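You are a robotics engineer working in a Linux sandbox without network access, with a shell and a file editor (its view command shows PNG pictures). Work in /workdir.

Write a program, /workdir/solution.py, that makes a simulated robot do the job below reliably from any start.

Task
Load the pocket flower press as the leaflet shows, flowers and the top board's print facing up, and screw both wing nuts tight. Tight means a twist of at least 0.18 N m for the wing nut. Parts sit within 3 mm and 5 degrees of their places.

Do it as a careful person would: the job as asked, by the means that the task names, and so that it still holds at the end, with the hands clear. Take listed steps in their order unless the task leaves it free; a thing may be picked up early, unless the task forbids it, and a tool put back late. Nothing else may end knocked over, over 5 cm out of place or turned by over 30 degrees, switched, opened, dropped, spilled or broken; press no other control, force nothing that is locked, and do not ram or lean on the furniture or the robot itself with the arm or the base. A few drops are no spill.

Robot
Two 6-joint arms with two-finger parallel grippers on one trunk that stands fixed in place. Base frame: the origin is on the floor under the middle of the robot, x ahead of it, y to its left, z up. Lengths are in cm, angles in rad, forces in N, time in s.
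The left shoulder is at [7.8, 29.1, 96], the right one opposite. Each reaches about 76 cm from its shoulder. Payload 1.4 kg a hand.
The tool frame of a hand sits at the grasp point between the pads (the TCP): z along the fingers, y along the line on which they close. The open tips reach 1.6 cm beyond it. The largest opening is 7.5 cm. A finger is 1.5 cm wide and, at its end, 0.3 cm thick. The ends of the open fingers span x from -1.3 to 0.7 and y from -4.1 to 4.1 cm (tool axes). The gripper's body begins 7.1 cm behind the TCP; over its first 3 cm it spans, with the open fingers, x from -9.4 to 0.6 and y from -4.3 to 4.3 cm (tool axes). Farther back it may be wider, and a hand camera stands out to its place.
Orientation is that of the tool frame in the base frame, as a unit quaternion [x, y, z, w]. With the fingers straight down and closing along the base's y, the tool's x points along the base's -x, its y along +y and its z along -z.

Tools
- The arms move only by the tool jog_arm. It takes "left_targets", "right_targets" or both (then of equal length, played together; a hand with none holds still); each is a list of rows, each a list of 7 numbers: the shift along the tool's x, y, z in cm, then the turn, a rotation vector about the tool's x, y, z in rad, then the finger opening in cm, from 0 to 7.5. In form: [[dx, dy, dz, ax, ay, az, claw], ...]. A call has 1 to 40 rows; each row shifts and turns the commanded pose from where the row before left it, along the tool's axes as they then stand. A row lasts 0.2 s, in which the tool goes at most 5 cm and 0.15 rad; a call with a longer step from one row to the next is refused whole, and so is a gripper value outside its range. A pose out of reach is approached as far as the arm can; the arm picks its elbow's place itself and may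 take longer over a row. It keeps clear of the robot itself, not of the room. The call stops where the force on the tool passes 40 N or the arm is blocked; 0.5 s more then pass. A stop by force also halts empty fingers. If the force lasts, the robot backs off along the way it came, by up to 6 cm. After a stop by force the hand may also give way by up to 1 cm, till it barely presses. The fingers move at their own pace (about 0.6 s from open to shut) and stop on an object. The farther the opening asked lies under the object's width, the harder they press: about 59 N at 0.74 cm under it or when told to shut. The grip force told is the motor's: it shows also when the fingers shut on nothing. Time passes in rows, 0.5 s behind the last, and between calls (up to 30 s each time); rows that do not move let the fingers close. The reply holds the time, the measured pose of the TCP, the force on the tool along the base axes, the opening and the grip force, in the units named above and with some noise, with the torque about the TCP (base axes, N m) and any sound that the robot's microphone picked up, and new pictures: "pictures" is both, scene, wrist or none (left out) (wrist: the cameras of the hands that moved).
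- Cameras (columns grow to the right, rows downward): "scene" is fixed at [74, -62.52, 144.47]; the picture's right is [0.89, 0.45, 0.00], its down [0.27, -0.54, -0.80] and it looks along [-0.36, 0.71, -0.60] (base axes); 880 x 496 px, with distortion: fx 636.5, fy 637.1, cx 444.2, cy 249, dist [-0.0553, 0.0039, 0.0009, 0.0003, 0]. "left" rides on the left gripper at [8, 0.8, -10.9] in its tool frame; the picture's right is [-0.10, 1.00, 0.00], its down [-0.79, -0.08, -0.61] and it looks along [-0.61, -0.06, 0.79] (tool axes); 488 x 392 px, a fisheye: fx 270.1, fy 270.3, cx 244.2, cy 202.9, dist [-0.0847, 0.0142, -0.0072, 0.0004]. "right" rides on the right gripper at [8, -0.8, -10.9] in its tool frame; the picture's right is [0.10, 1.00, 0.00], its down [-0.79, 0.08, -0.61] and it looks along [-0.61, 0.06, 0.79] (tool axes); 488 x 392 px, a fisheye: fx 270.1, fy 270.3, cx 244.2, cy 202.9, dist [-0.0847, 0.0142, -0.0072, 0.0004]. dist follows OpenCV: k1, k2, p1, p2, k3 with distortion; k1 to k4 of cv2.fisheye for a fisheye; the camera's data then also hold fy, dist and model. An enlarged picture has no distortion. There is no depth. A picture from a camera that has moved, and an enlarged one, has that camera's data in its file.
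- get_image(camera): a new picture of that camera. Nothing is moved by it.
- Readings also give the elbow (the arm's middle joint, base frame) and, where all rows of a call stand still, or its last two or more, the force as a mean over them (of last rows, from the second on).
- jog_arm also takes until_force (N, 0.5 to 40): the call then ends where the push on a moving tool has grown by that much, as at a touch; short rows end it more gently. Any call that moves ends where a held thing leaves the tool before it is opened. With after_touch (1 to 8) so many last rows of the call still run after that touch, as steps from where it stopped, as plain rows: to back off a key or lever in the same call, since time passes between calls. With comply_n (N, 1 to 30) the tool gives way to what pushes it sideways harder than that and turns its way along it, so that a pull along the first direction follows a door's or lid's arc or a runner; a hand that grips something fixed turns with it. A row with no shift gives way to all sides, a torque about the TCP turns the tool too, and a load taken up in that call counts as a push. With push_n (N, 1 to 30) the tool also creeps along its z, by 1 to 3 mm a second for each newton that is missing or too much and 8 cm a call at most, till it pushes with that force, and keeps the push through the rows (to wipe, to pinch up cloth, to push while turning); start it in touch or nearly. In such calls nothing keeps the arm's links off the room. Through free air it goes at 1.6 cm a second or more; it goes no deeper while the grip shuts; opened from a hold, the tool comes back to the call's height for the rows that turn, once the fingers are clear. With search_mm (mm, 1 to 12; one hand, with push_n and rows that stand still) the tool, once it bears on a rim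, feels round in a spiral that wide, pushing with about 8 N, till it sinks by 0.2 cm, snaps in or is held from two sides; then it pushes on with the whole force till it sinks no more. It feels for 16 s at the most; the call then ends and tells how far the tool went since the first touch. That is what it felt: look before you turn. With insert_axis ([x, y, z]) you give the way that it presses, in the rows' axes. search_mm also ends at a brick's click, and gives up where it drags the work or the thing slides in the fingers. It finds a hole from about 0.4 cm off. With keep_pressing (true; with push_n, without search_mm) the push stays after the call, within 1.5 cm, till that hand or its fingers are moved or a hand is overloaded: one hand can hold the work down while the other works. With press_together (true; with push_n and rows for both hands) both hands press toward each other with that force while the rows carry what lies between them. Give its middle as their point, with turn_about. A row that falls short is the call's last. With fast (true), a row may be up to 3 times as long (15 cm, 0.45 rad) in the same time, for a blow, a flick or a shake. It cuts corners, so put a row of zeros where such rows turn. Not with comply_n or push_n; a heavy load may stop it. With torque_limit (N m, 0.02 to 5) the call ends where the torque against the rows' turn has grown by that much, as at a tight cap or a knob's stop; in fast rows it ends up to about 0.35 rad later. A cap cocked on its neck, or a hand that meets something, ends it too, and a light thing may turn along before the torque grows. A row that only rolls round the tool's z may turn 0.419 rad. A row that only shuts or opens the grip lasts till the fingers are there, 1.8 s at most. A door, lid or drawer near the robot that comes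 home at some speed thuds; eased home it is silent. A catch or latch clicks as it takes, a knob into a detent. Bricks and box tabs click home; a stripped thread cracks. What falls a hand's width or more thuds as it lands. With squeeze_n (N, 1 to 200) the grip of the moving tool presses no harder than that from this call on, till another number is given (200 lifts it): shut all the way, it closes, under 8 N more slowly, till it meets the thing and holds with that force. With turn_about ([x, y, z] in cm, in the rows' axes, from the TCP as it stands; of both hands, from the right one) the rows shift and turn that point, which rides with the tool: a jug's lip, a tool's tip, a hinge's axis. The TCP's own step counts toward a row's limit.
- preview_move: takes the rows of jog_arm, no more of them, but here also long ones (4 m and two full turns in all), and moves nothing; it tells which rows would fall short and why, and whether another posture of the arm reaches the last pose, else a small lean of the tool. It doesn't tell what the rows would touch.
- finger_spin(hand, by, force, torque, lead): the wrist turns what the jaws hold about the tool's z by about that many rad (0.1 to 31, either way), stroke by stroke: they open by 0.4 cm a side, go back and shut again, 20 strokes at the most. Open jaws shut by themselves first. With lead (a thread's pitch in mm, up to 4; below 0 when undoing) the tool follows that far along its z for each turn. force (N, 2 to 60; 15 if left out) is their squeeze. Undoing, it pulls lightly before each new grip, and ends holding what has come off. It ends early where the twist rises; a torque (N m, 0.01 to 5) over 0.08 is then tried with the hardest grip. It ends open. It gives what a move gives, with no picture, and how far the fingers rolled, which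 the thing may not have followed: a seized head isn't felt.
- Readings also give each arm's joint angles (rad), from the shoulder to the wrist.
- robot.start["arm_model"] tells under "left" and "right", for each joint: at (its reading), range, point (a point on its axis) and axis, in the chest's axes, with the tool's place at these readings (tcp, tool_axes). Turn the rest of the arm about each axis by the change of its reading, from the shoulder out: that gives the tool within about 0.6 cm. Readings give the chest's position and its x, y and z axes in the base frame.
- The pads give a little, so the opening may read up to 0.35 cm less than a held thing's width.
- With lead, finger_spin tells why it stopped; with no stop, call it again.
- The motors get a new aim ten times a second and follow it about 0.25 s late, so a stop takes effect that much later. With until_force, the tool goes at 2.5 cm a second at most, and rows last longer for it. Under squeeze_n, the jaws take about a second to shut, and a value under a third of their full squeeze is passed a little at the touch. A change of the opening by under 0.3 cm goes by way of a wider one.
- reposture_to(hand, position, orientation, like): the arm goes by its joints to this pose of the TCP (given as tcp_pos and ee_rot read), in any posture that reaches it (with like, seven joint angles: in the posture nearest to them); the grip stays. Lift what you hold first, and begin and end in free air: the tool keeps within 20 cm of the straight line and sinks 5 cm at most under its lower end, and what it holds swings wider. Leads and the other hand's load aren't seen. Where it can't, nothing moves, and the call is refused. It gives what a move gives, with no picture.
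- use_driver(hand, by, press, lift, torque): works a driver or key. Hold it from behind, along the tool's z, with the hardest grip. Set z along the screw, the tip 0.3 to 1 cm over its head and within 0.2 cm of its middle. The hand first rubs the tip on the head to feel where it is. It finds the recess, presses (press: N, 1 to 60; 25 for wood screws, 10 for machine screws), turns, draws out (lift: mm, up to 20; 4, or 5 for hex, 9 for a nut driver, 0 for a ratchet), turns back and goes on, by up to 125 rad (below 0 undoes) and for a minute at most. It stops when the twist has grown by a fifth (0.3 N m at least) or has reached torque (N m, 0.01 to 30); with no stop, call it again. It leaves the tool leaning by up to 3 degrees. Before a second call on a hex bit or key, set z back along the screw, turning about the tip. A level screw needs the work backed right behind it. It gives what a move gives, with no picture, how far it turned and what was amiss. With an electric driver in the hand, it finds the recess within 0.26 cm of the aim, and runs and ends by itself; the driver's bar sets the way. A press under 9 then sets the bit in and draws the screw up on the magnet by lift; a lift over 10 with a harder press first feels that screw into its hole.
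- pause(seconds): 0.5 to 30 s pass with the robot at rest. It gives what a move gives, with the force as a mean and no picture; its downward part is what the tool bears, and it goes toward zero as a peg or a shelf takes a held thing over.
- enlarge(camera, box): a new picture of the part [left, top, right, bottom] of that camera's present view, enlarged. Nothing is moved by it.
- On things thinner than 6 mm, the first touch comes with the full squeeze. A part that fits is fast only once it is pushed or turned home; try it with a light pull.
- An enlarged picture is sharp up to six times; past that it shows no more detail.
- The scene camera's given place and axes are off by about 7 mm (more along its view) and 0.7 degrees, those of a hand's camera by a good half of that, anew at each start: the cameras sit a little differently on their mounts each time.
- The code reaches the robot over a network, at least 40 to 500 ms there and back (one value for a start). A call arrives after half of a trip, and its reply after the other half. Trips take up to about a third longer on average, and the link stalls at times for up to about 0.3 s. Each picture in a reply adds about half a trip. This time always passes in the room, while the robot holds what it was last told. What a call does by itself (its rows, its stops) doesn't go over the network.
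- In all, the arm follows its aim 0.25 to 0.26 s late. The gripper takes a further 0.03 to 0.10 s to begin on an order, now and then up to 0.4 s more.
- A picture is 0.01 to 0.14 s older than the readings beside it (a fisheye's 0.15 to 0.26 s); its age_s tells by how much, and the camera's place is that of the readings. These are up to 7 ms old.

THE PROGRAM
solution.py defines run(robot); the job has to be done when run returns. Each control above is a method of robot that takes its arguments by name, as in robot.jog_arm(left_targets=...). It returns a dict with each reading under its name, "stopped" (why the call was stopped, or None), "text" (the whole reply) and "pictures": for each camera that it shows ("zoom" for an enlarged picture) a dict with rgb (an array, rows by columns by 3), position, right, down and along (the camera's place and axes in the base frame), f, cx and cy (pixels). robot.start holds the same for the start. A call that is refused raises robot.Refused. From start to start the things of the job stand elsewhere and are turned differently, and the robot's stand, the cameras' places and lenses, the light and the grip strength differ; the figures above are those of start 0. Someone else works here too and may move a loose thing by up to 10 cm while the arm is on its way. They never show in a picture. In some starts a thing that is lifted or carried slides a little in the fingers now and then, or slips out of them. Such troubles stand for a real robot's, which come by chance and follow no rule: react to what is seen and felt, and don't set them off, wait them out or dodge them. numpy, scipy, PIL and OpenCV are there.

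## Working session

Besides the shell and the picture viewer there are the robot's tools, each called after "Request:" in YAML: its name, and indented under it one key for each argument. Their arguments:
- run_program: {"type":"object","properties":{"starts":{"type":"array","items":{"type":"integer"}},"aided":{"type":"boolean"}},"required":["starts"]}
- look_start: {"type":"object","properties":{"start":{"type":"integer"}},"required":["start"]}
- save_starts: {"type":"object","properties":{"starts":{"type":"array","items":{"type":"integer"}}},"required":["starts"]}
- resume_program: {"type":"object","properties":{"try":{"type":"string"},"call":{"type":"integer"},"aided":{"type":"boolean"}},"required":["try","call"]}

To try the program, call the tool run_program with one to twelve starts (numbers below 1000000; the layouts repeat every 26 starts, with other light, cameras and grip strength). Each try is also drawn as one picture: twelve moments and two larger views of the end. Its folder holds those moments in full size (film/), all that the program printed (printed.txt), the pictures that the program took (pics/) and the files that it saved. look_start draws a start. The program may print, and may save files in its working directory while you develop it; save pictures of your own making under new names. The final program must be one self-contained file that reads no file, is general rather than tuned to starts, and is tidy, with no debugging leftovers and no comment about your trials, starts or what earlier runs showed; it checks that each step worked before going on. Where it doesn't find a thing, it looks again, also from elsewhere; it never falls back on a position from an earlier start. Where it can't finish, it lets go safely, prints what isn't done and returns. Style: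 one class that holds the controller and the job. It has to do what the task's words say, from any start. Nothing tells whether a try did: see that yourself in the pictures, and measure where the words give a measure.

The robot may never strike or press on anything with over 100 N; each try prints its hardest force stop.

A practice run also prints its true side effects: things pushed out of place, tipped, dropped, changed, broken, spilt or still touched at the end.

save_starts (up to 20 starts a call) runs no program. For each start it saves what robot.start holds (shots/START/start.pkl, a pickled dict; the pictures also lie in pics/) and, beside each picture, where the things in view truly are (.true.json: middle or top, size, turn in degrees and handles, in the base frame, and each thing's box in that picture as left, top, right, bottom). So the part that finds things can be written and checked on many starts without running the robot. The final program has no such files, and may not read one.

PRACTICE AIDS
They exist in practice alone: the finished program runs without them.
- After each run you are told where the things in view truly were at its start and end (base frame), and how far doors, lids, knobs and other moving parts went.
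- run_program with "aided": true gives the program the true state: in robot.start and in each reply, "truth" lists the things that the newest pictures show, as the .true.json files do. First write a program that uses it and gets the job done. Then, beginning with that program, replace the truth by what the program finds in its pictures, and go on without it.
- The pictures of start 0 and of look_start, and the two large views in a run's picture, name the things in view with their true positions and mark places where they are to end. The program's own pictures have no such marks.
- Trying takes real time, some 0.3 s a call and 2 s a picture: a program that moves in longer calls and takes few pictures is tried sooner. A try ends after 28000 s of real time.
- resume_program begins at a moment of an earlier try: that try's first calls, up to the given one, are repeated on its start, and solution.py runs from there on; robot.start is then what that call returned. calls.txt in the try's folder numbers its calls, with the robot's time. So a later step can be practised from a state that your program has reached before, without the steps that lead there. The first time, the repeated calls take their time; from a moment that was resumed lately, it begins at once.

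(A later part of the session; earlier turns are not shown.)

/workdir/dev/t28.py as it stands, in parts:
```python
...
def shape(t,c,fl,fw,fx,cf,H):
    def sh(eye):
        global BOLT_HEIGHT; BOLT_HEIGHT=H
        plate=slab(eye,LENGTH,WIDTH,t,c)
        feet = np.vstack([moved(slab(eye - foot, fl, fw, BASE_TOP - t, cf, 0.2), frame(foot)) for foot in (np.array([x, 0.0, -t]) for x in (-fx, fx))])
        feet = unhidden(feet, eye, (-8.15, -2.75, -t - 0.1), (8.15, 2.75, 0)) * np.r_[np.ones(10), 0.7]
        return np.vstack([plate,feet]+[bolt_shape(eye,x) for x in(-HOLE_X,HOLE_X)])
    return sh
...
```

Request:
run_program:
  starts: [208,215,217,221,223,225,228,230,232,233]
  aided: false

```text
start 208: the program ran to its end; ended at 1440 s after 549 calls; force stops 0; side effects: none; picture: runs/041_start208/film.png
truly, at the start (base frame, cm): pocket press base middle [43.3, 8.3, 78.9], turned -52.0 degrees; fern blotter middle [62.3, -2.9, 77.8], turned -16.0 degrees; vent card middle [46.7, 17.7, 77.8], turned -45.0 degrees; daisy blotter middle [31.7, 37.3, 77.8], turned -48.0 degrees; vent card middle [32.8, 0.4, 77.8], turned -57.0 degrees; top board middle [39.1, 42.6, 78.1], turned -37.0 degrees; thick washer middle [45.5, -10.2, 78.0], turned -30.0 degrees; thick washer middle [50.3, -13.0, 78.0], turned -30.0 degrees; wing nut middle [47.7, -6.4, 77.7], turned -30.0 degrees; wing nut middle [52.5, -9.2, 77.7], turned -30.0 degrees; waxed sheet middle [23.3, 27.6, 76.0], turned 135.0 degrees; drying rest middle [32.8, 0.4, 76.8], turned -57.0 degrees; drying rest middle [46.7, 17.7, 76.8], turned -45.0 degrees; drying rest middle [31.7, 37.3, 76.8], turned -48.0 degrees; drying rest middle [39.1, 42.6, 76.8], turned -37.0 degrees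; paper cup middle [27.4, 52.9, 80.5], turned 135.0 degrees
truly, at the end (base frame, cm): pocket press base middle [42.5, 7.5, 78.9], turned -62.0 degrees; fern blotter middle [42.4, 7.4, 78.4], turned -62.0 degrees; vent card middle [42.5, 7.5, 78.8], turned -62.0 degrees; daisy blotter middle [42.5, 7.4, 79.2], turned -62.0 degrees; vent card middle [42.5, 7.4, 79.6], turned -62.0 degrees; top board middle [42.4, 7.6, 80.3], turned -61.0 degrees; thick washer middle [39.4, 13.3, 81.0], turned -15.0 degrees; thick washer middle [45.6, 1.7, 81.0], turned -24.0 degrees; wing nut middle [39.3, 13.3, 82.1], turned 12.0 degrees; wing nut middle [45.6, 1.7, 82.1], turned 113.0 degrees; drying rest middle [31.7, 37.3, 76.8], turned -48.0 degrees; drying rest middle [39.1, 42.6, 76.8], turned -37.0 degrees; paper cup middle [27.4, 52.9, 80.5], turned 135.0 degrees; waxed sheet middle [23.3, 27.6, 76.0], turned 135.0 degrees; petal card middle [40.7, 54.8, 76.1], turned 133.0 degrees; drying rest middle [46.7, 17.7, 76.8], turned -45.0 degrees

start 215: the program ran to its end; ended at 1474 s after 588 calls; force stops 0; side effects: none; picture: runs/041_start215/film.png
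truly, at the start (base frame, cm): pocket press base middle [46.2, 3.9, 78.9], turned -48.0 degrees; fern blotter middle [63.6, -4.9, 77.8], turned -49.0 degrees; vent card middle [47.0, 16.2, 77.8], turned -54.0 degrees; daisy blotter middle [34.1, 31.2, 77.8], turned -50.0 degrees; vent card middle [39.4, -4.3, 77.8], turned -49.0 degrees; top board middle [42.2, 39.7, 78.1], turned -42.0 degrees; thick washer middle [53.5, -15.5, 78.0], turned -61.0 degrees; thick washer middle [56.2, -20.5, 78.0], turned -61.0 degrees; wing nut middle [57.3, -13.4, 77.7], turned -61.0 degrees; wing nut middle [60.1, -18.3, 77.7], turned -61.0 degrees; waxed sheet middle [26.9, 24.0, 76.0], turned 135.0 degrees; drying rest middle [47.0, 16.2, 76.8], turned -54.0 degrees; drying rest middle [34.1, 31.2, 76.8], turned -50.0 degrees; drying rest middle [39.4, -4.3, 76.8], turned -49.0 degrees; drying rest middle [42.2, 39.7, 76.8], turned -42.0 degrees; paper cup middle [30.9, 49.4, 80.5], turned 135.0 degrees
truly, at the end (base frame, cm): pocket press base middle [45.7, 3.5, 78.9], turned -61.0 degrees; fern blotter middle [45.8, 3.5, 78.4], turned -61.0 degrees; vent card middle [45.7, 3.4, 78.8], turned -61.0 degrees; daisy blotter middle [45.7, 3.4, 79.2], turned -61.0 degrees; vent card middle [45.7, 3.4, 79.6], turned -61.0 degrees; top board middle [45.7, 3.6, 80.3], turned -60.0 degrees; thick washer middle [48.9, -2.2, 81.0], turned -78.0 degrees; thick washer middle [42.5, 9.3, 81.0], turned -34.0 degrees; wing nut middle [48.9, -2.3, 82.1], turned 85.0 degrees; wing nut middle [42.5, 9.3, 82.1], turned -6.0 degrees; paper cup middle [30.9, 49.4, 80.5], turned 135.0 degrees; drying rest middle [34.1, 31.2, 76.8], turned -50.0 degrees; drying rest middle [42.2, 39.7, 76.8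], turned -42.0 degrees; waxed sheet middle [26.9, 24.0, 76.0], turned 135.0 degrees; petal card middle [44.2, 51.2, 76.1], turned 133.0 degrees; drying rest middle [47.0, 16.2, 76.8], turned -54.0 degrees

start 217: the program ran to its end; ended at 1341 s after 543 calls; force stops 0; side effects: none; picture: runs/041_start217/film.png
truly, at the start (base frame, cm): pocket press base middle [46.6, 4.2, 78.9], turned -54.0 degrees; fern blotter middle [64.5, -3.8, 77.8], turned -54.0 degrees; vent card middle [50.2, 14.1, 77.8], turned -45.0 degrees; daisy blotter middle [34.3, 33.4, 77.8], turned -51.0 degrees; vent card middle [33.6, 1.3, 77.8], turned -28.0 degrees; top board middle [41.1, 39.7, 78.1], turned -54.0 degrees; thick washer middle [52.0, -18.9, 78.0], turned -33.0 degrees; thick washer middle [56.7, -21.9, 78.0], turned -33.0 degrees; wing nut middle [54.4, -15.2, 77.7], turned -33.0 degrees; wing nut middle [59.1, -18.3, 77.7], turned -33.0 degrees; paper cup middle [30.9, 49.4, 80.5], turned 135.0 degrees; drying rest middle [34.3, 33.4, 76.8], turned -51.0 degrees; drying rest middle [41.1, 39.7, 76.8], turned -54.0 degrees; petal card middle [44.2, 51.2, 76.1], turned 133.0 degrees; waxed sheet middle [26.9, 24.0, 76.0], turned 135.0 degrees; ruled pad middle [3.3, 56.9, 76.2], turned 138.0 degrees
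truly, at the end (base frame, cm): pocket press base middle [45.7, 3.6, 78.9], turned -62.0 degrees; fern blotter middle [45.7, 3.6, 78.4], turned -62.0 degrees; vent card middle [45.6, 3.6, 78.8], turned -62.0 degrees; daisy blotter middle [45.6, 3.7, 79.2], turned -62.0 degrees; vent card middle [45.7, 3.6, 79.6], turned -62.0 degrees; top board middle [45.6, 3.7, 80.3], turned -61.0 degrees; thick washer middle [48.8, -2.1, 81.0], turned -20.0 degrees; thick washer middle [42.6, 9.6, 81.0], turned 1.0 degrees; wing nut middle [48.8, -2.2, 82.1], turned 118.0 degrees; wing nut middle [42.6, 9.5, 82.1], turned 3.0 degrees; paper cup middle [30.9, 49.4, 80.5], turned 135.0 degrees; drying rest middle [34.3, 33.4, 76.8], turned -51.0 degrees; drying rest middle [41.1, 39.7, 76.8], turned -54.0 degrees; waxed sheet middle [26.9, 24.0, 76.0], turned 135.0 degrees; petal card middle [44.2, 51.2, 76.1], turned 133.0 degrees; rose petal middle [51.8, 55.8, 76.1], turned 135.0 degrees

start 221: the program ran to its end; ended at 1297 s after 583 calls; force stops 0; side effects: none; picture: runs/041_start221/film.png
truly, at the start (base frame, cm): pocket press base middle [41.4, 4.4, 78.9], turned -47.0 degrees; fern blotter middle [63.3, -11.8, 77.8], turned -50.0 degrees; vent card middle [48.8, 8.7, 77.8], turned -43.0 degrees; daisy blotter middle [37.3, 22.1, 77.8], turned -45.0 degrees; vent card middle [32.3, -0.6, 77.8], turned -51.0 degrees; top board middle [42.5, 31.0, 78.1], turned -49.0 degrees; thick washer middle [46.2, -17.4, 78.0], turned -49.0 degrees; thick washer middle [49.9, -21.6, 78.0], turned -49.0 degrees; wing nut middle [49.6, -14.5, 77.7], turned -49.0 degrees; wing nut middle [53.2, -18.7, 77.7], turned -49.0 degrees; waxed sheet middle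 [26.9, 17.0, 76.0], turned 135.0 degrees; drying rest middle [37.3, 22.1, 76.8], turned -45.0 degrees; drying rest middle [32.3, -0.6, 76.8], turned -51.0 degrees; drying rest middle [48.8, 8.7, 76.8], turned -43.0 degrees; drying rest middle [42.5, 31.0, 76.8], turned -49.0 degrees; paper cup middle [30.9, 42.3, 80.5], turned 135.0 degrees
truly, at the end (base frame, cm): pocket press base middle [41.2, 4.5, 78.9], turned -62.0 degrees; fern blotter middle [41.2, 4.4, 78.4], turned -62.0 degrees; vent card middle [41.3, 4.4, 78.8], turned -62.0 degrees; daisy blotter middle [41.2, 4.4, 79.2], turned -62.0 degrees; vent card middle [41.2, 4.4, 79.6], turned -62.0 degrees; top board middle [41.2, 4.5, 80.3], turned -62.0 degrees; thick washer middle [44.3, -1.3, 81.0], turned -45.0 degrees; thick washer middle [38.2, 10.4, 81.0], turned -26.0 degrees; wing nut middle [44.3, -1.4, 82.1], turned 76.0 degrees; wing nut middle [38.2, 10.3, 82.1], turned -5.0 degrees; paper cup middle [30.9, 42.3, 80.5], turned 135.0 degrees; drying rest middle [42.5, 31.0, 76.8], turned -49.0 degrees; petal card middle [44.2, 44.2, 76.1], turned 133.0 degrees; drying rest middle [37.3, 22.1, 76.8], turned -45.0 degrees; waxed sheet middle [26.9, 17.0, 76.0], turned 135.0 degrees; rose petal middle [51.8, 48.7, 76.1], turned 135.0 degrees

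start 223: the program ran to its end; ended at 1328 s after 509 calls; force stops 0; side effects: none; picture: runs/041_start223/film.png
truly, at the start (base frame, cm): pocket press base middle [44.3, 6.4, 78.9], turned -37.0 degrees; fern blotter middle [63.4, 1.2, 77.8], turned -47.0 degrees; vent card middle [52.0, 15.3, 77.8], turned -34.0 degrees; daisy blotter middle [36.5, 28.9, 77.8], turned -40.0 degrees; vent card middle [31.9, 2.3, 77.8], turned -57.0 degrees; top board middle [46.1, 35.7, 78.1], turned -48.0 degrees; thick washer middle [48.8, -12.5, 78.0], turned -35.0 degrees; thick washer middle [53.3, -15.7, 78.0], turned -35.0 degrees; wing nut middle [51.3, -8.9, 77.7], turned -35.0 degrees; wing nut middle [55.9, -12.1, 77.7], turned -35.0 degrees; waxed sheet middle [26.9, 24.0, 76.0], turned 135.0 degrees; drying rest middle [36.5, 28.9, 76.8], turned -40.0 degrees; drying rest middle [31.9, 2.3, 76.8], turned -57.0 degrees; drying rest middle [52.0, 15.3, 76.8], turned -34.0 degrees; drying rest middle [46.1, 35.7, 76.8], turned -48.0 degrees; paper cup middle [30.9, 49.4, 80.5], turned 135.0 degrees
truly, at the end (base frame, cm): pocket press base middle [43.7, 5.9, 78.9], turned -45.0 degrees; fern blotter middle [43.7, 6.0, 78.4], turned -45.0 degrees; vent card middle [43.7, 5.9, 78.8], turned -45.0 degrees; daisy blotter middle [43.7, 5.9, 79.2], turned -45.0 degrees; vent card middle [43.7, 5.8, 79.6], turned -45.0 degrees; top board middle [43.6, 6.0, 80.3], turned -45.0 degrees; thick washer middle [48.3, 1.3, 81.0], turned -31.0 degrees; thick washer middle [39.0, 10.6, 81.0], turned -1.0 degrees; wing nut middle [48.3, 1.2, 82.1], turned 137.0 degrees; wing nut middle [39.0, 10.6, 82.1], turned 6.0 degrees; paper cup middle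 [30.9, 49.4, 80.5], turned 135.0 degrees; drying rest middle [36.5, 28.9, 76.8], turned -40.0 degrees; waxed sheet middle [26.9, 24.0, 76.0], turned 135.0 degrees; drying rest middle [46.1, 35.7, 76.8], turned -48.0 degrees; petal card middle [44.2, 51.2, 76.1], turned 133.0 degrees; rose petal middle [51.8, 55.8, 76.1], turned 135.0 degrees

start 225: the program ran to its end; ended at 347 s after 143 calls; force stops 0; side effects: none; picture: runs/041_start225/film.png
truly, at the start (base frame, cm): pocket press base middle [43.4, 6.1, 78.9], turned -44.0 degrees; fern blotter middle [66.7, -4.3, 77.8], turned -80.0 degrees; vent card middle [53.8, 12.4, 77.8], turned -70.0 degrees; daisy blotter middle [37.2, 29.9, 77.8], turned -39.0 degrees; vent card middle [30.1, 4.7, 77.8], turned -59.0 degrees; top board middle [42.7, 38.4, 78.1], turned -38.0 degrees; thick washer middle [51.5, -15.7, 78.0], turned -63.0 degrees; thick washer middle [54.1, -20.7, 78.0], turned -63.0 degrees; wing nut middle [55.4, -13.7, 77.7], turned -63.0 degrees; wing nut middle [58.0, -18.7, 77.7], turned -63.0 degrees; waxed sheet middle [26.9, 24.0, 76.0], turned 135.0 degrees; drying rest middle [30.1, 4.7, 76.8], turned -59.0 degrees; drying rest middle [37.2, 29.9, 76.8], turned -39.0 degrees; drying rest middle [53.8, 12.4, 76.8], turned -70.0 degrees; drying rest middle [42.7, 38.4, 76.8], turned -38.0 degrees; paper cup middle [30.9, 49.4, 80.5], turned 135.0 degrees
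truly, at the end (base frame, cm): pocket press base middle [43.7, 5.8, 78.9], turned -44.0 degrees; fern blotter middle [44.9, 6.7, 79.9], turned -56.0 degrees; vent card middle [53.8, 12.4, 77.8], turned -70.0 degrees; daisy blotter middle [37.2, 29.9, 77.8], turned -39.0 degrees; vent card middle [30.1, 4.7, 77.8], turned -59.0 degrees; top board middle [42.7, 38.4, 78.1], turned -38.0 degrees; thick washer middle [51.5, -15.7, 78.0], turned -63.0 degrees; thick washer middle [54.1, -20.7, 78.0], turned -63.0 degrees; wing nut middle [55.4, -13.7, 77.7], turned -63.0 degrees; wing nut middle [58.0, -18.7, 77.7], turned -63.0 degrees; paper cup middle [30.9, 49.4, 80.5], turned 135.0 degrees; drying rest middle [37.2, 29.9, 76.8], turned -39.0 degrees; drying rest middle [42.7, 38.4, 76.8], turned -38.0 degrees; waxed sheet middle [26.9, 24.0, 76.0], turned 135.0 degrees; petal card middle [44.2, 51.2, 76.1], turned 133.0 degrees; ruled pad middle [3.3, 56.9, 76.2], turned 138.0 degrees
Stopped: the fern was not found. Not done: laying the fern, laying the vent, laying the daisy, laying the vent, laying the board, placing the press within both hands' reach, the first washer, the second washer, the first wing nut, screwing the first wing nut, the second wing nut, screwing the second wing nut, trying the first wing nut again, sliding the press back to its place.

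start 228: the program ran to its end; ended at 1214 s after 528 calls; force stops 0; side effects: none; picture: runs/041_start228/film.png
truly, at the start (base frame, cm): pocket press base middle [42.5, 2.0, 78.9], turned -49.0 degrees; fern blotter middle [61.6, -10.4, 77.8], turned -85.0 degrees; vent card middle [46.9, 9.7, 77.8], turned -43.0 degrees; daisy blotter middle [32.9, 27.7, 77.8], turned -63.0 degrees; vent card middle [31.6, -5.7, 77.8], turned -37.0 degrees; top board middle [40.2, 34.3, 78.1], turned -49.0 degrees; thick washer middle [43.9, -15.1, 78.0], turned -55.0 degrees; thick washer middle [47.1, -19.6, 78.0], turned -55.0 degrees; wing nut middle [47.5, -12.5, 77.7], turned -55.0 degrees; wing nut middle [50.7, -17.1, 77.7], turned -55.0 degrees; paper cup middle [27.4, 45.8, 80.5], turned 135.0 degrees; petal card middle [40.7, 47.7, 76.1], turned 133.0 degrees; peg board middle [47.3, -16.1, 77.0], turned -55.0 degrees; drying rest middle [31.6, -5.7, 76.8], turned -37.0 degrees; drying rest middle [40.2, 34.3, 76.8], turned -49.0 degrees; drying rest middle [32.9, 27.7, 76.8], turned -63.0 degrees
truly, at the end (base frame, cm): pocket press base middle [41.8, 2.1, 78.9], turned -63.0 degrees; fern blotter middle [41.7, 2.0, 78.4], turned -63.0 degrees; vent card middle [41.7, 2.1, 78.8], turned -63.0 degrees; daisy blotter middle [41.8, 2.0, 79.2], turned -63.0 degrees; vent card middle [41.7, 2.0, 79.6], turned -63.0 degrees; top board middle [41.7, 2.2, 80.3], turned -62.0 degrees; thick washer middle [44.8, -3.7, 81.0], turned -55.0 degrees; thick washer middle [38.7, 8.0, 81.0], turned -29.0 degrees; wing nut middle [38.7, 8.0, 82.1], turned 0.0 degrees; wing nut middle [44.8, -3.7, 82.1], turned 102.0 degrees; paper cup middle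 [27.4, 45.8, 80.5], turned 135.0 degrees; drying rest middle [32.9, 27.7, 76.8], turned -63.0 degrees; drying rest middle [40.2, 34.3, 76.8], turned -49.0 degrees; petal card middle [40.7, 47.7, 76.1], turned 133.0 degrees; waxed sheet middle [23.3, 20.5, 76.0], turned 135.0 degrees; rose petal middle [48.3, 52.3, 76.1], turned 135.0 degrees

start 230: the program ran to its end; ended at 1222 s after 551 calls; force stops 0; side effects: none; picture: runs/041_start230/film.png
truly, at the start (base frame, cm): pocket press base middle [41.1, 2.6, 78.9], turned -35.0 degrees; fern blotter middle [57.5, -12.0, 77.8], turned -34.0 degrees; vent card middle [51.2, 9.9, 77.8], turned -48.0 degrees; daisy blotter middle [38.0, 22.8, 77.8], turned -36.0 degrees; vent card middle [31.8, -4.2, 77.8], turned -58.0 degrees; top board middle [45.4, 28.9, 78.1], turned -40.0 degrees; thick washer middle [45.7, -17.7, 78.0], turned -49.0 degrees; thick washer middle [49.4, -21.9, 78.0], turned -49.0 degrees; wing nut middle [49.1, -14.8, 77.7], turned -49.0 degrees; wing nut middle [52.7, -19.1, 77.7], turned -49.0 degrees; waxed sheet middle [26.9, 17.0, 76.0], turned 135.0 degrees; drying rest middle [38.0, 22.8, 76.8], turned -36.0 degrees; peg board middle [49.2, -18.4, 77.0], turned -49.0 degrees; drying rest middle [51.2, 9.9, 76.8], turned -48.0 degrees; drying rest middle [45.4, 28.9, 76.8], turned -40.0 degrees; paper cup middle [30.9, 42.3, 80.5], turned 135.0 degrees
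truly, at the end (base frame, cm): pocket press base middle [40.7, 1.5, 78.9], turned -47.0 degrees; fern blotter middle [40.7, 1.4, 78.4], turned -47.0 degrees; vent card middle [40.8, 1.5, 78.8], turned -47.0 degrees; daisy blotter middle [40.8, 1.4, 79.2], turned -47.0 degrees; vent card middle [40.7, 1.4, 79.6], turned -47.0 degrees; top board middle [40.7, 1.5, 80.3], turned -46.0 degrees; thick washer middle [45.2, -3.3, 81.0], turned -41.0 degrees; thick washer middle [36.2, 6.3, 81.0], turned -26.0 degrees; wing nut middle [36.2, 6.3, 82.1], turned 0.0 degrees; wing nut middle [45.2, -3.4, 82.1], turned 96.0 degrees; paper cup middle [30.9, 42.3, 80.5], turned 135.0 degrees; petal card middle [44.2, 44.2, 76.1], turned 133.0 degrees; drying rest middle [38.0, 22.8, 76.8], turned -36.0 degrees; drying rest middle [45.4, 29.0, 76.8], turned -40.0 degrees; waxed sheet middle [26.9, 17.0, 76.0], turned 135.0 degrees; rose petal middle [51.8, 48.7, 76.1], turned 135.0 degrees

start 232: the program ran to its end; ended at 1149 s after 512 calls; force stops 0; side effects: none; picture: runs/041_start232/film.png
truly, at the start (base frame, cm): pocket press base middle [41.9, 0.9, 78.9], turned 137.0 degrees; fern blotter middle [63.1, -11.9, 77.8], turned -48.0 degrees; vent card middle [49.5, 6.0, 77.8], turned -42.0 degrees; daisy blotter middle [37.1, 22.9, 77.8], turned -29.0 degrees; vent card middle [30.7, -3.8, 77.8], turned -50.0 degrees; top board middle [41.7, 33.1, 78.1], turned -48.0 degrees; thick washer middle [46.6, -15.6, 78.0], turned -54.0 degrees; thick washer middle [49.9, -20.1, 78.0], turned -54.0 degrees; wing nut middle [50.2, -13.0, 77.7], turned -54.0 degrees; wing nut middle [53.5, -17.5, 77.7], turned -54.0 degrees; waxed sheet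 middle [26.9, 17.0, 76.0], turned 135.0 degrees; drying rest middle [30.7, -3.8, 76.8], turned -50.0 degrees; drying rest middle [37.1, 22.9, 76.8], turned -29.0 degrees; drying rest middle [49.5, 6.0, 76.8], turned -42.0 degrees; drying rest middle [41.7, 33.1, 76.8], turned -48.0 degrees; paper cup middle [30.9, 42.3, 80.5], turned 135.0 degrees
truly, at the end (base frame, cm): pocket press base middle [41.2, 0.4, 78.9], turned 128.0 degrees; fern blotter middle [41.3, 0.4, 78.4], turned -52.0 degrees; vent card middle [41.3, 0.3, 78.8], turned -52.0 degrees; daisy blotter middle [41.3, 0.4, 79.2], turned -52.0 degrees; vent card middle [41.2, 0.3, 79.6], turned -52.0 degrees; top board middle [41.2, 0.5, 80.3], turned -51.0 degrees; thick washer middle [45.3, -4.7, 81.0], turned -43.0 degrees; thick washer middle [37.1, 5.7, 81.0], turned -25.0 degrees; wing nut middle [37.2, 5.6, 82.1], turned 10.0 degrees; wing nut middle [45.3, -4.8, 82.1], turned 139.0 degrees; paper cup middle [30.9, 42.3, 80.5], turned 135.0 degrees; drying rest middle [41.7, 33.1, 76.8], turned -48.0 degrees; drying rest middle [37.1, 22.9, 76.8], turned -29.0 degrees; petal card middle [44.2, 44.2, 76.1], turned 133.0 degrees; waxed sheet middle [26.9, 17.0, 76.0], turned 135.0 degrees; rose petal middle [51.8, 48.7, 76.1], turned 135.0 degrees

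start 233: the program ran to its end; ended at 1301 s after 536 calls; force stops 0; side effects: none; picture: runs/041_start233/film.png
truly, at the start (base frame, cm): pocket press base middle [45.6, 6.0, 78.9], turned -46.0 degrees; fern blotter middle [60.2, -4.7, 77.8], turned -45.0 degrees; vent card middle [50.5, 13.1, 77.8], turned -47.0 degrees; daisy blotter middle [35.6, 32.3, 77.8], turned -48.0 degrees; vent card middle [38.2, -1.2, 77.8], turned -30.0 degrees; top board middle [41.0, 39.7, 78.1], turned -49.0 degrees; thick washer middle [48.7, -15.2, 78.0], turned -24.0 degrees; thick washer middle [53.9, -17.5, 78.0], turned -24.0 degrees; wing nut middle [50.5, -11.2, 77.7], turned -24.0 degrees; wing nut middle [55.6, -13.4, 77.7], turned -24.0 degrees; waxed sheet middle [26.9, 24.0, 76.0], turned 135.0 degrees; drying rest middle [38.2, -1.2, 76.8], turned -30.0 degrees; drying rest middle [35.6, 32.3, 76.8], turned -48.0 degrees; drying rest middle [50.5, 13.1, 76.8], turned -47.0 degrees; drying rest middle [41.0, 39.7, 76.8], turned -49.0 degrees; paper cup middle [30.9, 49.4, 80.5], turned 135.0 degrees
truly, at the end (base frame, cm): pocket press base middle [44.6, 6.0, 78.9], turned -62.0 degrees; fern blotter middle [44.5, 6.0, 78.4], turned -62.0 degrees; vent card middle [44.6, 6.0, 78.8], turned -62.0 degrees; daisy blotter middle [44.6, 5.9, 79.2], turned -63.0 degrees; vent card middle [44.6, 5.9, 79.6], turned -63.0 degrees; top board middle [44.5, 6.1, 80.3], turned -61.0 degrees; thick washer middle [41.5, 11.8, 81.0], turned -10.0 degrees; thick washer middle [47.6, 0.2, 81.0], turned -26.0 degrees; wing nut middle [47.7, 0.2, 82.1], turned 85.0 degrees; wing nut middle [41.5, 11.8, 82.1], turned -4.0 degrees; paper cup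 middle [30.9, 49.4, 80.5], turned 135.0 degrees; drying rest middle [35.6, 32.3, 76.8], turned -48.0 degrees; drying rest middle [41.0, 39.7, 76.8], turned -49.0 degrees; waxed sheet middle [26.9, 24.0, 76.0], turned 135.0 degrees; petal card middle [44.2, 51.2, 76.1], turned 133.0 degrees; rose petal middle [51.8, 55.8, 76.1], turned 135.0 degrees
```

View /workdir/runs/041_start225/film.png

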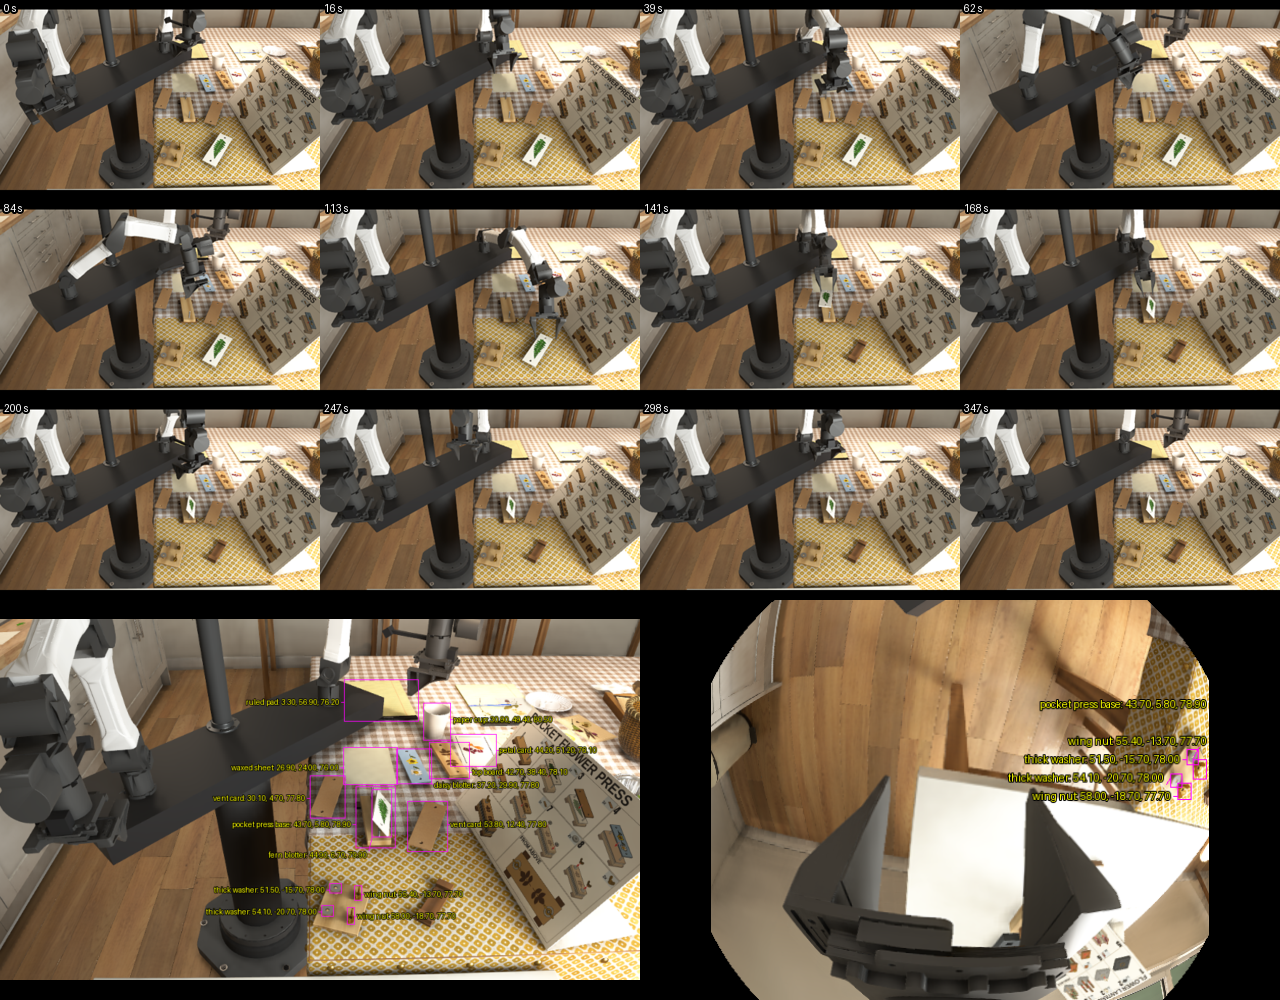

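```bash
cd /workdir && cp solution.py dev/solution_041.py && ls runs/041_start225 runs/041_start225/pics | head -80 && cut -c1-170 runs/041_start225/calls.txt | sed -n 20,145p
```

```text
runs/041_start225:
calls.txt
film
film.png
pics
printed.txt
solution.py

runs/041_start225/pics:
000_left.json
000_left.png
000_right.json
000_right.png
000_scene.json
000_scene.png
004_left.json
004_left.png
007_zoom.json
007_zoom.png
008_zoom.json
008_zoom.png
011_zoom.json
011_zoom.png
013_zoom.json
013_zoom.png
016_zoom.json
016_zoom.png
018_zoom.json
018_zoom.png
021_zoom.json
021_zoom.png
023_zoom.json
023_zoom.png
026_zoom.json
026_zoom.png
031_zoom.json
031_zoom.png
032_zoom.json
032_zoom.png
035_zoom.json
035_zoom.png
037_zoom.json
037_zoom.png
040_zoom.json
040_zoom.png
042_zoom.json
042_zoom.png
045_zoom.json
045_zoom.png
047_zoom.json
047_zoom.png
050_zoom.json
050_zoom.png
054_left.json
054_left.png
057_zoom.json
057_zoom.png
071_zoom.json
071_zoom.png
074_zoom.json
074_zoom.png
086_zoom.json
086_zoom.png
089_zoom.json
089_zoom.png
100_zoom.json
100_zoom.png
103_zoom.json
103_zoom.png
104_left.json
104_left.png
106_zoom.json
106_zoom.png
107_left.json
107_left.png
110_zoom.json
110_zoom.png
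112_zoom.json
112_zoom.png
113_left.json
20 39.3 s enlarge
21 50.2 s jog_arm
22 56.5 s jog_arm
23 56.8 s enlarge
24 57.1 s enlarge
25 61.8 s jog_arm
26 62.0 s enlarge
27 66.5 s jog_arm
28 66.7 s enlarge
29 70.6 s jog_arm
30 70.8 s enlarge
31 74.5 s jog_arm
32 74.8 s enlarge
33 78.4 s jog_arm
34 78.7 s enlarge
35 81.7 s jog_arm
36 81.9 s enlarge
37 84.5 s jog_arm
38 84.6 s enlarge
39 94.7 s jog_arm
40 98.7 s jog_arm
41 98.8 s get_image
42 106.6 s jog_arm
43 106.8 s enlarge
44 109.9 s jog_arm
45 111.2 s jog_arm
46 113.0 s jog_arm
47 114.5 s jog_arm
48 115.9 s jog_arm
49 119.2 s jog_arm
50 120.5 s jog_arm
51 121.8 s jog_arm
52 123.9 s jog_arm
53 126.2 s jog_arm
54 126.4 s enlarge
55 133.8 s jog_arm
56 134.1 s enlarge
57 135.9 s jog_arm
58 137.2 s jog_arm
59 138.5 s jog_arm
60 139.9 s jog_arm
61 141.2 s jog_arm
62 142.4 s jog_arm
63 143.8 s jog_arm
64 145.1 s jog_arm
65 151.4 s jog_arm
66 151.6 s enlarge
67 153.9 s jog_arm
68 155.6 s jog_arm
69 155.8 s enlarge
70 158.2 s jog_arm
71 159.5 s jog_arm
72 160.8 s jog_arm
73 162.1 s jog_arm
74 163.4 s jog_arm
75 168.4 s jog_arm
76 169.9 s jog_arm
77 172.2 s jog_arm
78 172.4 s enlarge
79 178.4 s jog_arm
80 178.6 s enlarge
81 179.6 s get_image
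82 183.1 s jog_arm
83 183.3 s enlarge
84 184.3 s get_image
85 188.9 s jog_arm
86 189.1 s enlarge
87 192.8 s jog_arm
88 193.0 s enlarge
89 194.0 s get_image
90 198.6 s jog_arm
91 198.8 s enlarge
92 200.5 s jog_arm
93 200.7 s enlarge
94 203.9 s jog_arm
95 204.1 s enlarge
96 206.0 s get_image
97 211.7 s jog_arm
98 211.8 s get_image
99 214.3 s enlarge
100 219.1 s jog_arm
101 219.3 s get_image
102 221.9 s enlarge
103 228.2 s jog_arm
104 228.4 s get_image
105 230.9 s enlarge
106 236.6 s jog_arm
107 236.8 s get_image
108 239.0 s enlarge
109 246.8 s jog_arm
110 247.0 s get_image
111 249.1 s enlarge
112 255.0 s jog_arm
113 255.2 s get_image
114 257.4 s enlarge
115 261.8 s jog_arm
116 261.9 s get_image
117 264.1 s enlarge
118 269.7 s jog_arm
119 269.9 s get_image
120 272.5 s enlarge
121 278.8 s jog_arm
122 279.0 s get_image
123 281.6 s enlarge
124 290.4 s jog_arm
125 290.6 s get_image
126 292.7 s enlarge
127 298.5 s jog_arm
128 298.7 s get_image
129 301.2 s enlarge
130 306.2 s jog_arm
131 306.4 s get_image
132 308.9 s enlarge
133 315.8 s jog_arm
134 316.0 s get_image
135 318.6 s enlarge
136 324.6 s jog_arm
137 324.8 s get_image
138 327.2 s enlarge
139 335.4 s jog_arm
140 335.6 s get_image
141 337.9 s enlarge
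142 346.0 s jog_arm
143 347.3 s jog_arm
```

```bash
cd /workdir && cat src/h_cards.py
```

```text
    # ---- keeping track of the press --------------------------------------------------------------------------

    def facing(self, arm, pose):
        """The same plate pose with its x pointing away from the arm."""
        away = np.cos(yaw_of(pose) - self.bearing(arm, pose[:3, 3])[0]) >= 0
        return pose if away else pose @ level((0, 0, 0), np.pi)

    def press_box(self, margin):
        return apply(self.press, box((-8 - margin, 8 + margin), (-2.6 - margin, 2.6 + margin), (-1, BOLT_HEIGHT)))

    def over_press(self, pose, radius):
        return np.linalg.norm((pose - self.press)[:2, 3]) < radius

    def note_press(self, pose):
        yaw = yaw_of(self.press)
        self.press = level(np.r_[pose[:2, 3], TABLE + BASE_TOP], yaw + wrap(yaw_of(pose) - yaw, np.pi))

    def check_press(self, view):
        """Fit the press at its known place in a picture that shows all of it."""
        fit = self.sight_press(view, self.press, [0.4, 0.4, 0.1, 0.003, 0.003, 0.04], False)
        fit = fit or self.sight_press(view, self.press, [0.8, 0.8, 0.15, 0.005, 0.005, 0.06], True)
        if fit is None or fit.shown < 0.7:
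            return False
        self.note_press(fit.pose)
        return True

    def find_press(self, arm, skip=0):
        """Look at the press from above, and for it if it isn't where it stood. Returns the picture that shows it, or None."""
        for swing, distance in ((0, 24), (-0.4, 30), (0.4, 30), (0, 34), (-0.7, 26), (0.7, 26))[skip:]:
            sight = (-0.2, 0.55 * np.sign(arm.hub[1]), 1) if arm.held else (-0.33, 0, 1)
            pose = self.viewpoint(arm, self.press[:3, 3], swing, 0.1, 0, distance, sight)
            if pose is None:
                continue
            self.travel(arm, pose)
            for _ in range(2):
                view = self.look(arm, self.press_box(1.5))
                if self.check_press(view):
                    return view
                wide = self.look(arm)
                fits = [self.sight_press(wide, guess, [0.5, 0.4, 0.15, 0.005, 0.005, 0.04], False)
                        for guess in self.press_guesses(wide, self.press, 18, count=8)]
                fits = [fit for fit in fits if fit and fit.shown > 0.8 and marks_seen(fit) > 0.6]
                if not fits:
                    break
                self.note_press(max(fits, key=lambda fit: fit.quality + marks_seen(fit)).pose)
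        return None

    def locate_press(self, arm):
        if self.find_press(arm) is None:
            raise Unfinished("the press was lost from sight")

    # ---- cards and top board ---------------------------------------------------------------------------------

    def search(self, kind):
        """Look over the table until a plate of this kind shows."""
        arm = self.left
        bearings = (0.25, -0.1, -0.5, -0.85, 0.55) if kind in ("daisy", "board") else (-0.55, -0.8, -0.3, 0.1, -1.05)
        for pitch, bearing in itertools.product((0.3, 0.55, 0.05), bearings):
            wide = self.lookout(arm, bearing, pitch)
            middle, far = (self.polar(arm, bearing, distance, TABLE + 2) for distance in (40 + 25 * pitch, 66))
            for enlarged, height in ((False, 2.1), (True, 2.1), (False, 0.6)):
                if enlarged:
                    plates = self.plates_in(self.look(arm, far + drum(15.0, 0, 0)), far, 24)
                else:
                    plates = self.plates_in(wide, middle, 38, pitch != 0.3, height)
                self.remember(plate for plate in plates if plate.kind == kind or not self.over_press(plate.pose, 3))
                if any(plate.kind == kind for plate in self.seen):
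                    return
        raise Unfinished(f"the {kind} was not found")

    @staticmethod
    def holding(spot, pitch, depth, heading=0.0, roll=0.0):
        """The tool pose that has a spot between the pads and the shorter fingertip `depth` below it."""
        pose = hand_pose((0, 0, 0), heading, pitch, roll)
        along = 1.6 - (depth - 0.62 * np.sin(pitch)) / np.cos(pitch)
        return shifted(pose, spot - apply(pose, (0, 0, along)))

    def plan_card_grip(self, arm, card, thickness, fallen):
        """The plainest way to take a card: the pose to come down in, the pose to close in and the card's pose then.

        Far cards are taken near their end with a leaning hand. One that lies far across the arm's line is turned on
        its rest as the fingers close, which keeps the wrist over the way that the arm came by.
        """
        bearing, distance = self.bearing(arm, card[:3, 3])
        across = wrap(bearing - yaw_of(card))
        side, press, best = np.sign(across), self.facing(arm, self.press), None
        depth = thickness / 2 + (-0.03 if self.over_press(card, 4) else 0.15) if fallen else 0.6 + thickness / 8
        for pitch, roll, slant, back in itertools.product(np.radians(range(9, 56, 3)), (0, 0.1, 0.19), (0, 0.26, 0.47), (2.5, 4, 5.5, 6.3, 7)):
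            stray = max(0.0, abs(across) - slant - 0.35) * (distance > 55)
            cost = np.degrees(pitch + 2 * max(0.0, pitch - 0.65) + 1.5 * roll + 0.9 * slant + 4 * stray) + 2.0 * back
            if (roll and fallen) or back > 7.3 - 2 * slant or (best and cost > best.cost):
                continue
            spot, dip = np.array([-back, 0, -thickness / 2]), depth + 0.45 * WIDTH * np.sin(roll)
            turned = card @ level((0, 0, 0), side * slant)
            first = card @ self.holding(spot, pitch, dip, side * slant, side * roll)
            last = turned @ self.holding(spot, pitch, dip, 0, side * roll)
            at_pick = min(self.margin(arm, first), self.margin(arm, shifted(first, UP * 2)) + 0.04)
            at_press = min(self.margin(arm, shifted(press @ inverse(turned) @ last, UP * height)) for height in (0, 5))
            cost += 60 * max(0.0, 0.3 - at_pick) + 100 * max(0.0, 0.15 - at_pick) + 30 * max(0.0, 0.7 - at_press)
            if min(at_pick, at_press) > 0.05 and (best is None or cost < best.cost):
                best = Record(cost=cost, first=first, last=last, card=turned, slant=slant, pitch=pitch)
        return best

    def sight_card(self, arm, kind, guess):
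        """The pose of a card that lies near `guess`, level or aslant, or None; and whether it showed closely."""
        def merit(fit):
            return fit.quality + marks_seen(fit)

        view = self.look(arm, apply(guess, box((-10, 10), (-4.5, 4.5), (0, -1))))
        spread = [0.7, 0.5, 0.5, 0.025, 0.025, 0.04]
        fit = fit_shape(view, plate_shape(kind), guess, spread, (36, 16, 6, 4))
        if merit(fit) < 1.5:
            plates = find_plates(view, np.r_[guess[:2, 3], TABLE + 1.6], 13, LENGTH, WIDTH, 0.15, 0.45, 2)
            aslant = [fit_shape(view, plate_shape(kind), start @ frame(rotation=turn(np.array([roll, 0, 0]))),
                               [1.0, 0.6, 1.0, 0.15, 0.08, 0.06], (30, 14, 6, 4))
                      for start in [plate.pose for plate in plates] + [guess] for roll in (-0.3, 0, 0.3)]
            aslant = max(aslant, key=merit)
            flat = fit_shape(view, plate_shape(kind), level(aslant.pose[:3, 3], yaw_of(aslant.pose)), spread, (16, 6, 4))
            fit = aslant if merit(aslant) > max(merit(fit), merit(flat)) + 0.15 else max(fit, flat, key=merit)
        if fit.quality > 0.45 and marks_seen(fit) > 0.6 and face_kind(view, fit.pose) in (FACES[kind], None):
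            return fit.pose, True
        wide = self.look(arm)
        poses = [plate.pose for height in (2.1, 0.6) for plate in self.plates_in(wide, guess[:3, 3], 22, height=height) if plate.kind == kind]
        return min(poses, key=lambda pose: np.linalg.norm((pose - guess)[:2, 3]), default=None), False

    def resting(self, card, thickness):
        """A measured pose put right by what the card can lie on, and whether the card is off its rest."""
        if card[2, 2] < 0.998:
            return shifted(card, UP * max(0.0, TABLE + thickness - card[2, 3])), True
        on_table = card[2, 3] - thickness < TABLE + REST_HEIGHT / 2
        return level(np.r_[card[:2, 3], TABLE + thickness if on_table else card[2, 3]], yaw_of(card)), on_table or self.over_press(card, 4)

    def let_go(self, arm, opening=OPEN):
        """Open the fingers and lift the hand clear."""
        arm.held = None
        self.grip(arm, opening)
        here = self.tool(arm)
        self.move(arm, self.within_reach(arm, shifted(here, UP * 2)), self.within_reach(arm, shifted(here, UP * max(CARRY + 1 - here[2, 3], 2.5))))

    def put_back(self, arm):
        """Return what the hand may still hold to where it was taken."""
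        goal, middle = arm.held.origin @ inverse(arm.held.pose), arm.held.pose[:3, 3]
        self.travel(arm, self.within_reach(arm, shifted(goal, UP * 1.2)))
        self.settle(arm, shifted(goal, UP * 1.2), middle, (0.06, 0.2, 0.03, 0.03), 6)
        self.feel_down(arm, middle, 1.3, 0.1, rows=16)

    def take_card(self, arm, kind):
        """Grip a card across its width and lift it. Returns whether it is now held.

        A card so far off that the camera would see it edge-on in the hand is first only drawn nearer on its rest.
        """
        if not any(plate.kind == kind for plate in self.seen):
            self.search(kind)
        plate = max((plate for plate in self.seen if plate.kind == kind), key=lambda plate: plate.merit)
        self.seen = [other for other in self.seen if other is not plate]
        card, steady, thickness = plate.pose, False, THICKNESS[kind]
        for _ in range(5):
            card, fallen = self.resting(self.facing(arm, card), thickness)
            grip = self.plan_card_grip(arm, card, thickness, fallen)
            if grip is None:
                raise Unfinished(f"the {kind} lies out of reach")
            if steady:
                break
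            self.travel(arm, self.within_reach(arm, shifted(grip.first, UP * 6)), OPEN)
            guess, (card, closely) = card, self.sight_card(arm, kind, card)
            if card is None:
                return False
            steady = closely and np.linalg.norm((card - guess)[:2, 3]) < 2.0
        self.move(arm, shifted(grip.first, UP * 2), opening=WIDTH + 1.5 if fallen and not grip.slant else OPEN)
        self.settle(arm, shifted(grip.first, UP * 2), tolerance=(0.2, 0.5, 0.02, 0.015), tries=3)
        self.move(arm, grip.first, pace=0.5)
        self.settle(arm, grip.first, tolerance=(0.25, 0.15, 0.02, 0.02), tries=5)
        if grip.slant:
            path = self.line_to(arm, arm.read, grip.last, 0.3)
            self.follow(arm, path, np.linspace(OPEN, WIDTH + 1.0, len(path)))
            self.settle(arm, grip.last, tolerance=(0.25, 0.15, 0.02, 0.02), tries=3)
        self.grip(arm, 0.0, CARD_SQUEEZE)
        gripped = WIDTH - 0.4 < arm.width < WIDTH + 0.08
        draw = gripped and grip.pitch > STEEPEST and kind not in self.drawn
        way = -2.5 * card[:3, 0] * draw
        if draw:
            self.drawn.add(kind)
            self.move(arm, *(shifted(grip.last, offset) for offset in (UP, UP + way, UP * 0.4 + way)), pace=0.4)
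        if draw or not gripped:
            self.let_go(arm)
            self.seen.append(Record(kind=kind, pose=shifted(grip.card, way), merit=9.0))
            return False
        arm.held = Record(kind=kind, pose=inverse(self.tool(arm)) @ grip.card, origin=grip.card, width=WIDTH,
                          bodies=[box((-8.1, 8.1), (-2.7, 2.7), (0.05, -thickness - 0.05))])
        self.move(arm, shifted(grip.last, UP * 1.5), self.within_reach(arm, shifted(grip.last, UP * 6)), pace=0.7)
        return True

    def see_card(self, arm, also=()):
        """Measure how the card lies in the fingers. Returns the picture with the card masked, or None if it's gone."""
        held = arm.held
        view = self.look(arm, np.vstack([apply(self.tool(arm) @ held.pose, held.bodies[0] * 1.12), *also]), mask_load=False)
        guess, shape, spread = view.tool @ held.pose, plate_shape(held.kind), [0.3, 0.2, 0.3, 0.03, 0.05, 0.02]
        fit = fit_shape(view, shape, guess, spread, (20, 6, 4))
        if fit.quality < 0.73:
            slid = max((fit_shape(view, shape, guess @ frame((x, 0, 0)), [0.8, 0.3, 0.8, 0.06, 0.2, 0.08], (80, 40, 12, 4))
                        for x in (0, -2, 2)), key=lambda fit: fit.quality)
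            slid = fit_shape(view, shape, slid.pose, spread, (20, 6, 4))
            if slid.quality > fit.quality + 0.03 * (1 + np.linalg.norm((slid.pose - fit.pose)[:3, 3])):
                fit = slid
        if arm.width < WIDTH - 0.6 or fit.quality < 0.45 or fit.quality + marks_seen(fit) < 0.88:
            return None
        held.pose = inverse(view.tool) @ fit.pose
        self.mask_load(arm, view)
        return view

    def lower_card(self, arm, goal, press):
        """Bring the card down on the bolts; `goal` is the tool's pose as they just meet.

        Returns where the mouths of its holes then are in the press's axes, or None if the card doesn't show.
        """
        middle = arm.held.pose[:3, 3]
        self.move(arm, shifted(goal, UP * 0.45), pace=0.5)
        self.settle(arm, shifted(goal, UP * 0.35), middle, (0.06, 0.15, 0.015, 0.005), tries=7)
        self.feel_down(arm, middle, apply(self.tool(arm), middle)[2] - apply(goal, middle)[2] + 1.1, 0.13, 0.008)
        if self.see_card(arm) is None:
            return None
        return apply(inverse(press) @ self.tool(arm) @ arm.held.pose, box((-HOLE_X, HOLE_X), (0,), (-THICKNESS[arm.held.kind],)))

    def thread_card(self, arm):
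        """Pass the held card over both bolts and lower it onto the stack. Returns False if that could not be done."""
        thickness, drift = THICKNESS[arm.held.kind], 0.0

        def tool_for(height, ahead=0.0):
            return press @ frame((ahead, 0, height + thickness)) @ inverse(arm.held.pose)

        def look_again():
            self.move(arm, self.within_reach(arm, tool_for(BOLT_HEIGHT + 4.0)))
            self.locate_press(arm)

        for attempt in range(7):
            press = self.press = self.facing(arm, self.press)
            eye = apply(inverse(arm.held.pose), arm.mount[:3, 3])
            hidden_from = -8 + (-8 - eye[0]) * (BOLT_HEIGHT + 1.3 - self.stack) / (eye[2] + thickness)
            self.travel(arm, self.within_reach(arm, tool_for(BOLT_HEIGHT + 1.3, np.clip(-3.5 - hidden_from, 0, 4.5))))
            view = self.see_card(arm, [self.press_box(0.8)])
            if view is None:
                return False
            fit = fit_shape(view, self.press_outline, press, [0.3, 0.2, 0.04, 0.004, 0.004, 0.005], (24, 6, 4))
            if fit.quality < 0.5 or np.abs(step_between(press, fit.pose)[[0, 1, 5]] / [0.5, 0.4, 0.017]).max() > 1:
                look_again()
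                continue
            press = fit.pose
            self.note_press(press)
            holes = self.lower_card(arm, tool_for(BOLT_HEIGHT, -np.clip(0.5 * drift, -0.2, 0.2)), press)
            if holes is not None and holes[:, 2].max() < BOLT_HEIGHT - 0.35:
                tips = apply(inverse(arm.held.pose), box((-0.6, 0.65), (-WIDTH / 2, WIDTH / 2), (1.6,)))
                seat = tool_for(min(self.stack + max(0.1 - thickness - tips[:, 2].min(), 0.2), BOLT_HEIGHT - 0.4))
                aside = (seat - self.tool(arm))[:3, 3] * [1, 1, 0]
                self.move(arm, shifted(seat, np.clip(aside, -0.4, 0.4) - aside), pace=0.3)
                return True
            drift = 0.0 if drift or holes is None else holes[:, 0].mean()
            self.move(arm, shifted(self.tool(arm), UP * 2.5), pace=0.5)
            if attempt % 2:
                look_again()
        return False

    def layer_is_on(self, arm, kind):
        """Whether a card of this kind now lies flat on the stack; if so, it is the stack's new top."""
        def outline(eye):
            return card_shape(eye, THICKNESS[kind], ())

        below, self.top = self.top, frame(UP * (self.stack + THICKNESS[kind]))
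        for attempt in range(3):
            view = None if attempt else self.look(arm, self.press_box(1.5))
            if view is None or not self.check_press(view):
                view = self.find_press(arm, attempt)
            if view is None:
                break
            base = fit_shape(view, lambda eye: press_shape(eye, self.top, lid=False), self.press, [0.1, 0.1, 0.1, 0.006, 0.006, 0.006], (6, 4))
            card = fit_shape(view, outline, base.pose @ self.top, [0.2, 0.2, 0.3, 0.02, 0.03, 0.02], (12, 4))
            ends = apply(inverse(base.pose) @ card.pose, box((-8, 8), (0,), (0,)))
            if np.abs(ends[:, 2] - self.stack).max() < 0.5 and card.quality > 0.5 and face_kind(view, card.pose) == FACES[kind]:
                card = fit_shape(view, outline, base.pose @ self.top, [0.08, 0.08, 0.01, 0.001, 0.001, 0.008], (6, 4))
                lie = inverse(base.pose) @ card.pose
                self.note_press(base.pose)
                self.top = level(np.r_[lie[:2, 3], self.stack], yaw_of(lie))
                return True
        self.top = below
        return False

    def lay(self, kind):
        arm = self.left
        for _ in range(9):
            try:
                if not self.take_card(arm, kind):
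                    continue
                if self.see_card(arm) is None or not self.thread_card(arm):
                    self.put_back(arm)
            except Slipped:
                pass
            left_at = self.tool(arm) @ arm.held.pose
            self.let_go(arm)
            if self.over_press(left_at, 6) and self.layer_is_on(arm, kind):
                return
            self.seen.append(Record(kind=kind, pose=level(np.r_[left_at[:2, 3], TABLE + 2.0], yaw_of(left_at)), merit=9.0))
        raise Unfinished(f"the {kind} could not be laid")
```

```bash
cd /workdir/runs/041_start225 && ls pics/*.png | sed -n 20,45p; python - <<'E'
import cv2,numpy as np,glob
fs=sorted(glob.glob('pics/*.png'))
sel=[f for f in fs if 57<=int(f[5:8])<=110][:9]
print(sel)
ims=[]
for f in sel:
    im=cv2.imread(f); s=min(600/im.shape[1],480/im.shape[0]); im=cv2.resize(im,None,fx=s,fy=s)
    c=np.zeros((480,600,3),np.uint8); c[:im.shape[0],:im.shape[1]]=im; cv2.putText(c,f[5:],(5,20),0,0.6,(0,255,255),2); ims.append(c)
while len(ims)%3: ims.append(np.zeros((480,600,3),np.uint8))
cv2.imwrite('/tmp/m225.png',np.vstack([np.hstack(ims[i:i+3]) for i in range(0,len(ims),3)]))
E
head -c 600 pics/071_zoom.json; ls film
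```

```text
pics/045_zoom.png
pics/047_zoom.png
pics/050_zoom.png
pics/054_left.png
pics/057_zoom.png
pics/071_zoom.png
pics/074_zoom.png
pics/086_zoom.png
pics/089_zoom.png
pics/100_zoom.png
pics/103_zoom.png
pics/104_left.png
pics/106_zoom.png
pics/107_left.png
pics/110_zoom.png
pics/112_zoom.png
pics/113_left.png
pics/115_zoom.png
pics/118_zoom.png
pics/120_zoom.png
pics/121_left.png
pics/124_left.png
pics/125_zoom.png
pics/127_left.png
pics/128_zoom.png
pics/131_left.png
['pics/057_zoom.png', 'pics/071_zoom.png', 'pics/074_zoom.png', 'pics/086_zoom.png', 'pics/089_zoom.png', 'pics/100_zoom.png', 'pics/103_zoom.png', 'pics/104_left.png', 'pics/106_zoom.png']
{"position": [55.2, 12.27, 86.45], "right": [0.8304, 0.5311, 0.1683], "down": [-0.0681, -0.203, 0.9768], "along": [0.553, -0.8226, -0.1324], "f": 884.5, "cx": 248.4, "cy": 286.9, "age_s": 0.196}00_0s.png
01_16s.png
02_39s.png
03_62s.png
04_84s.png
05_113s.png
06_141s.png
07_168s.png
08_200s.png
09_247s.png
10_298s.png
11_347s.png
```

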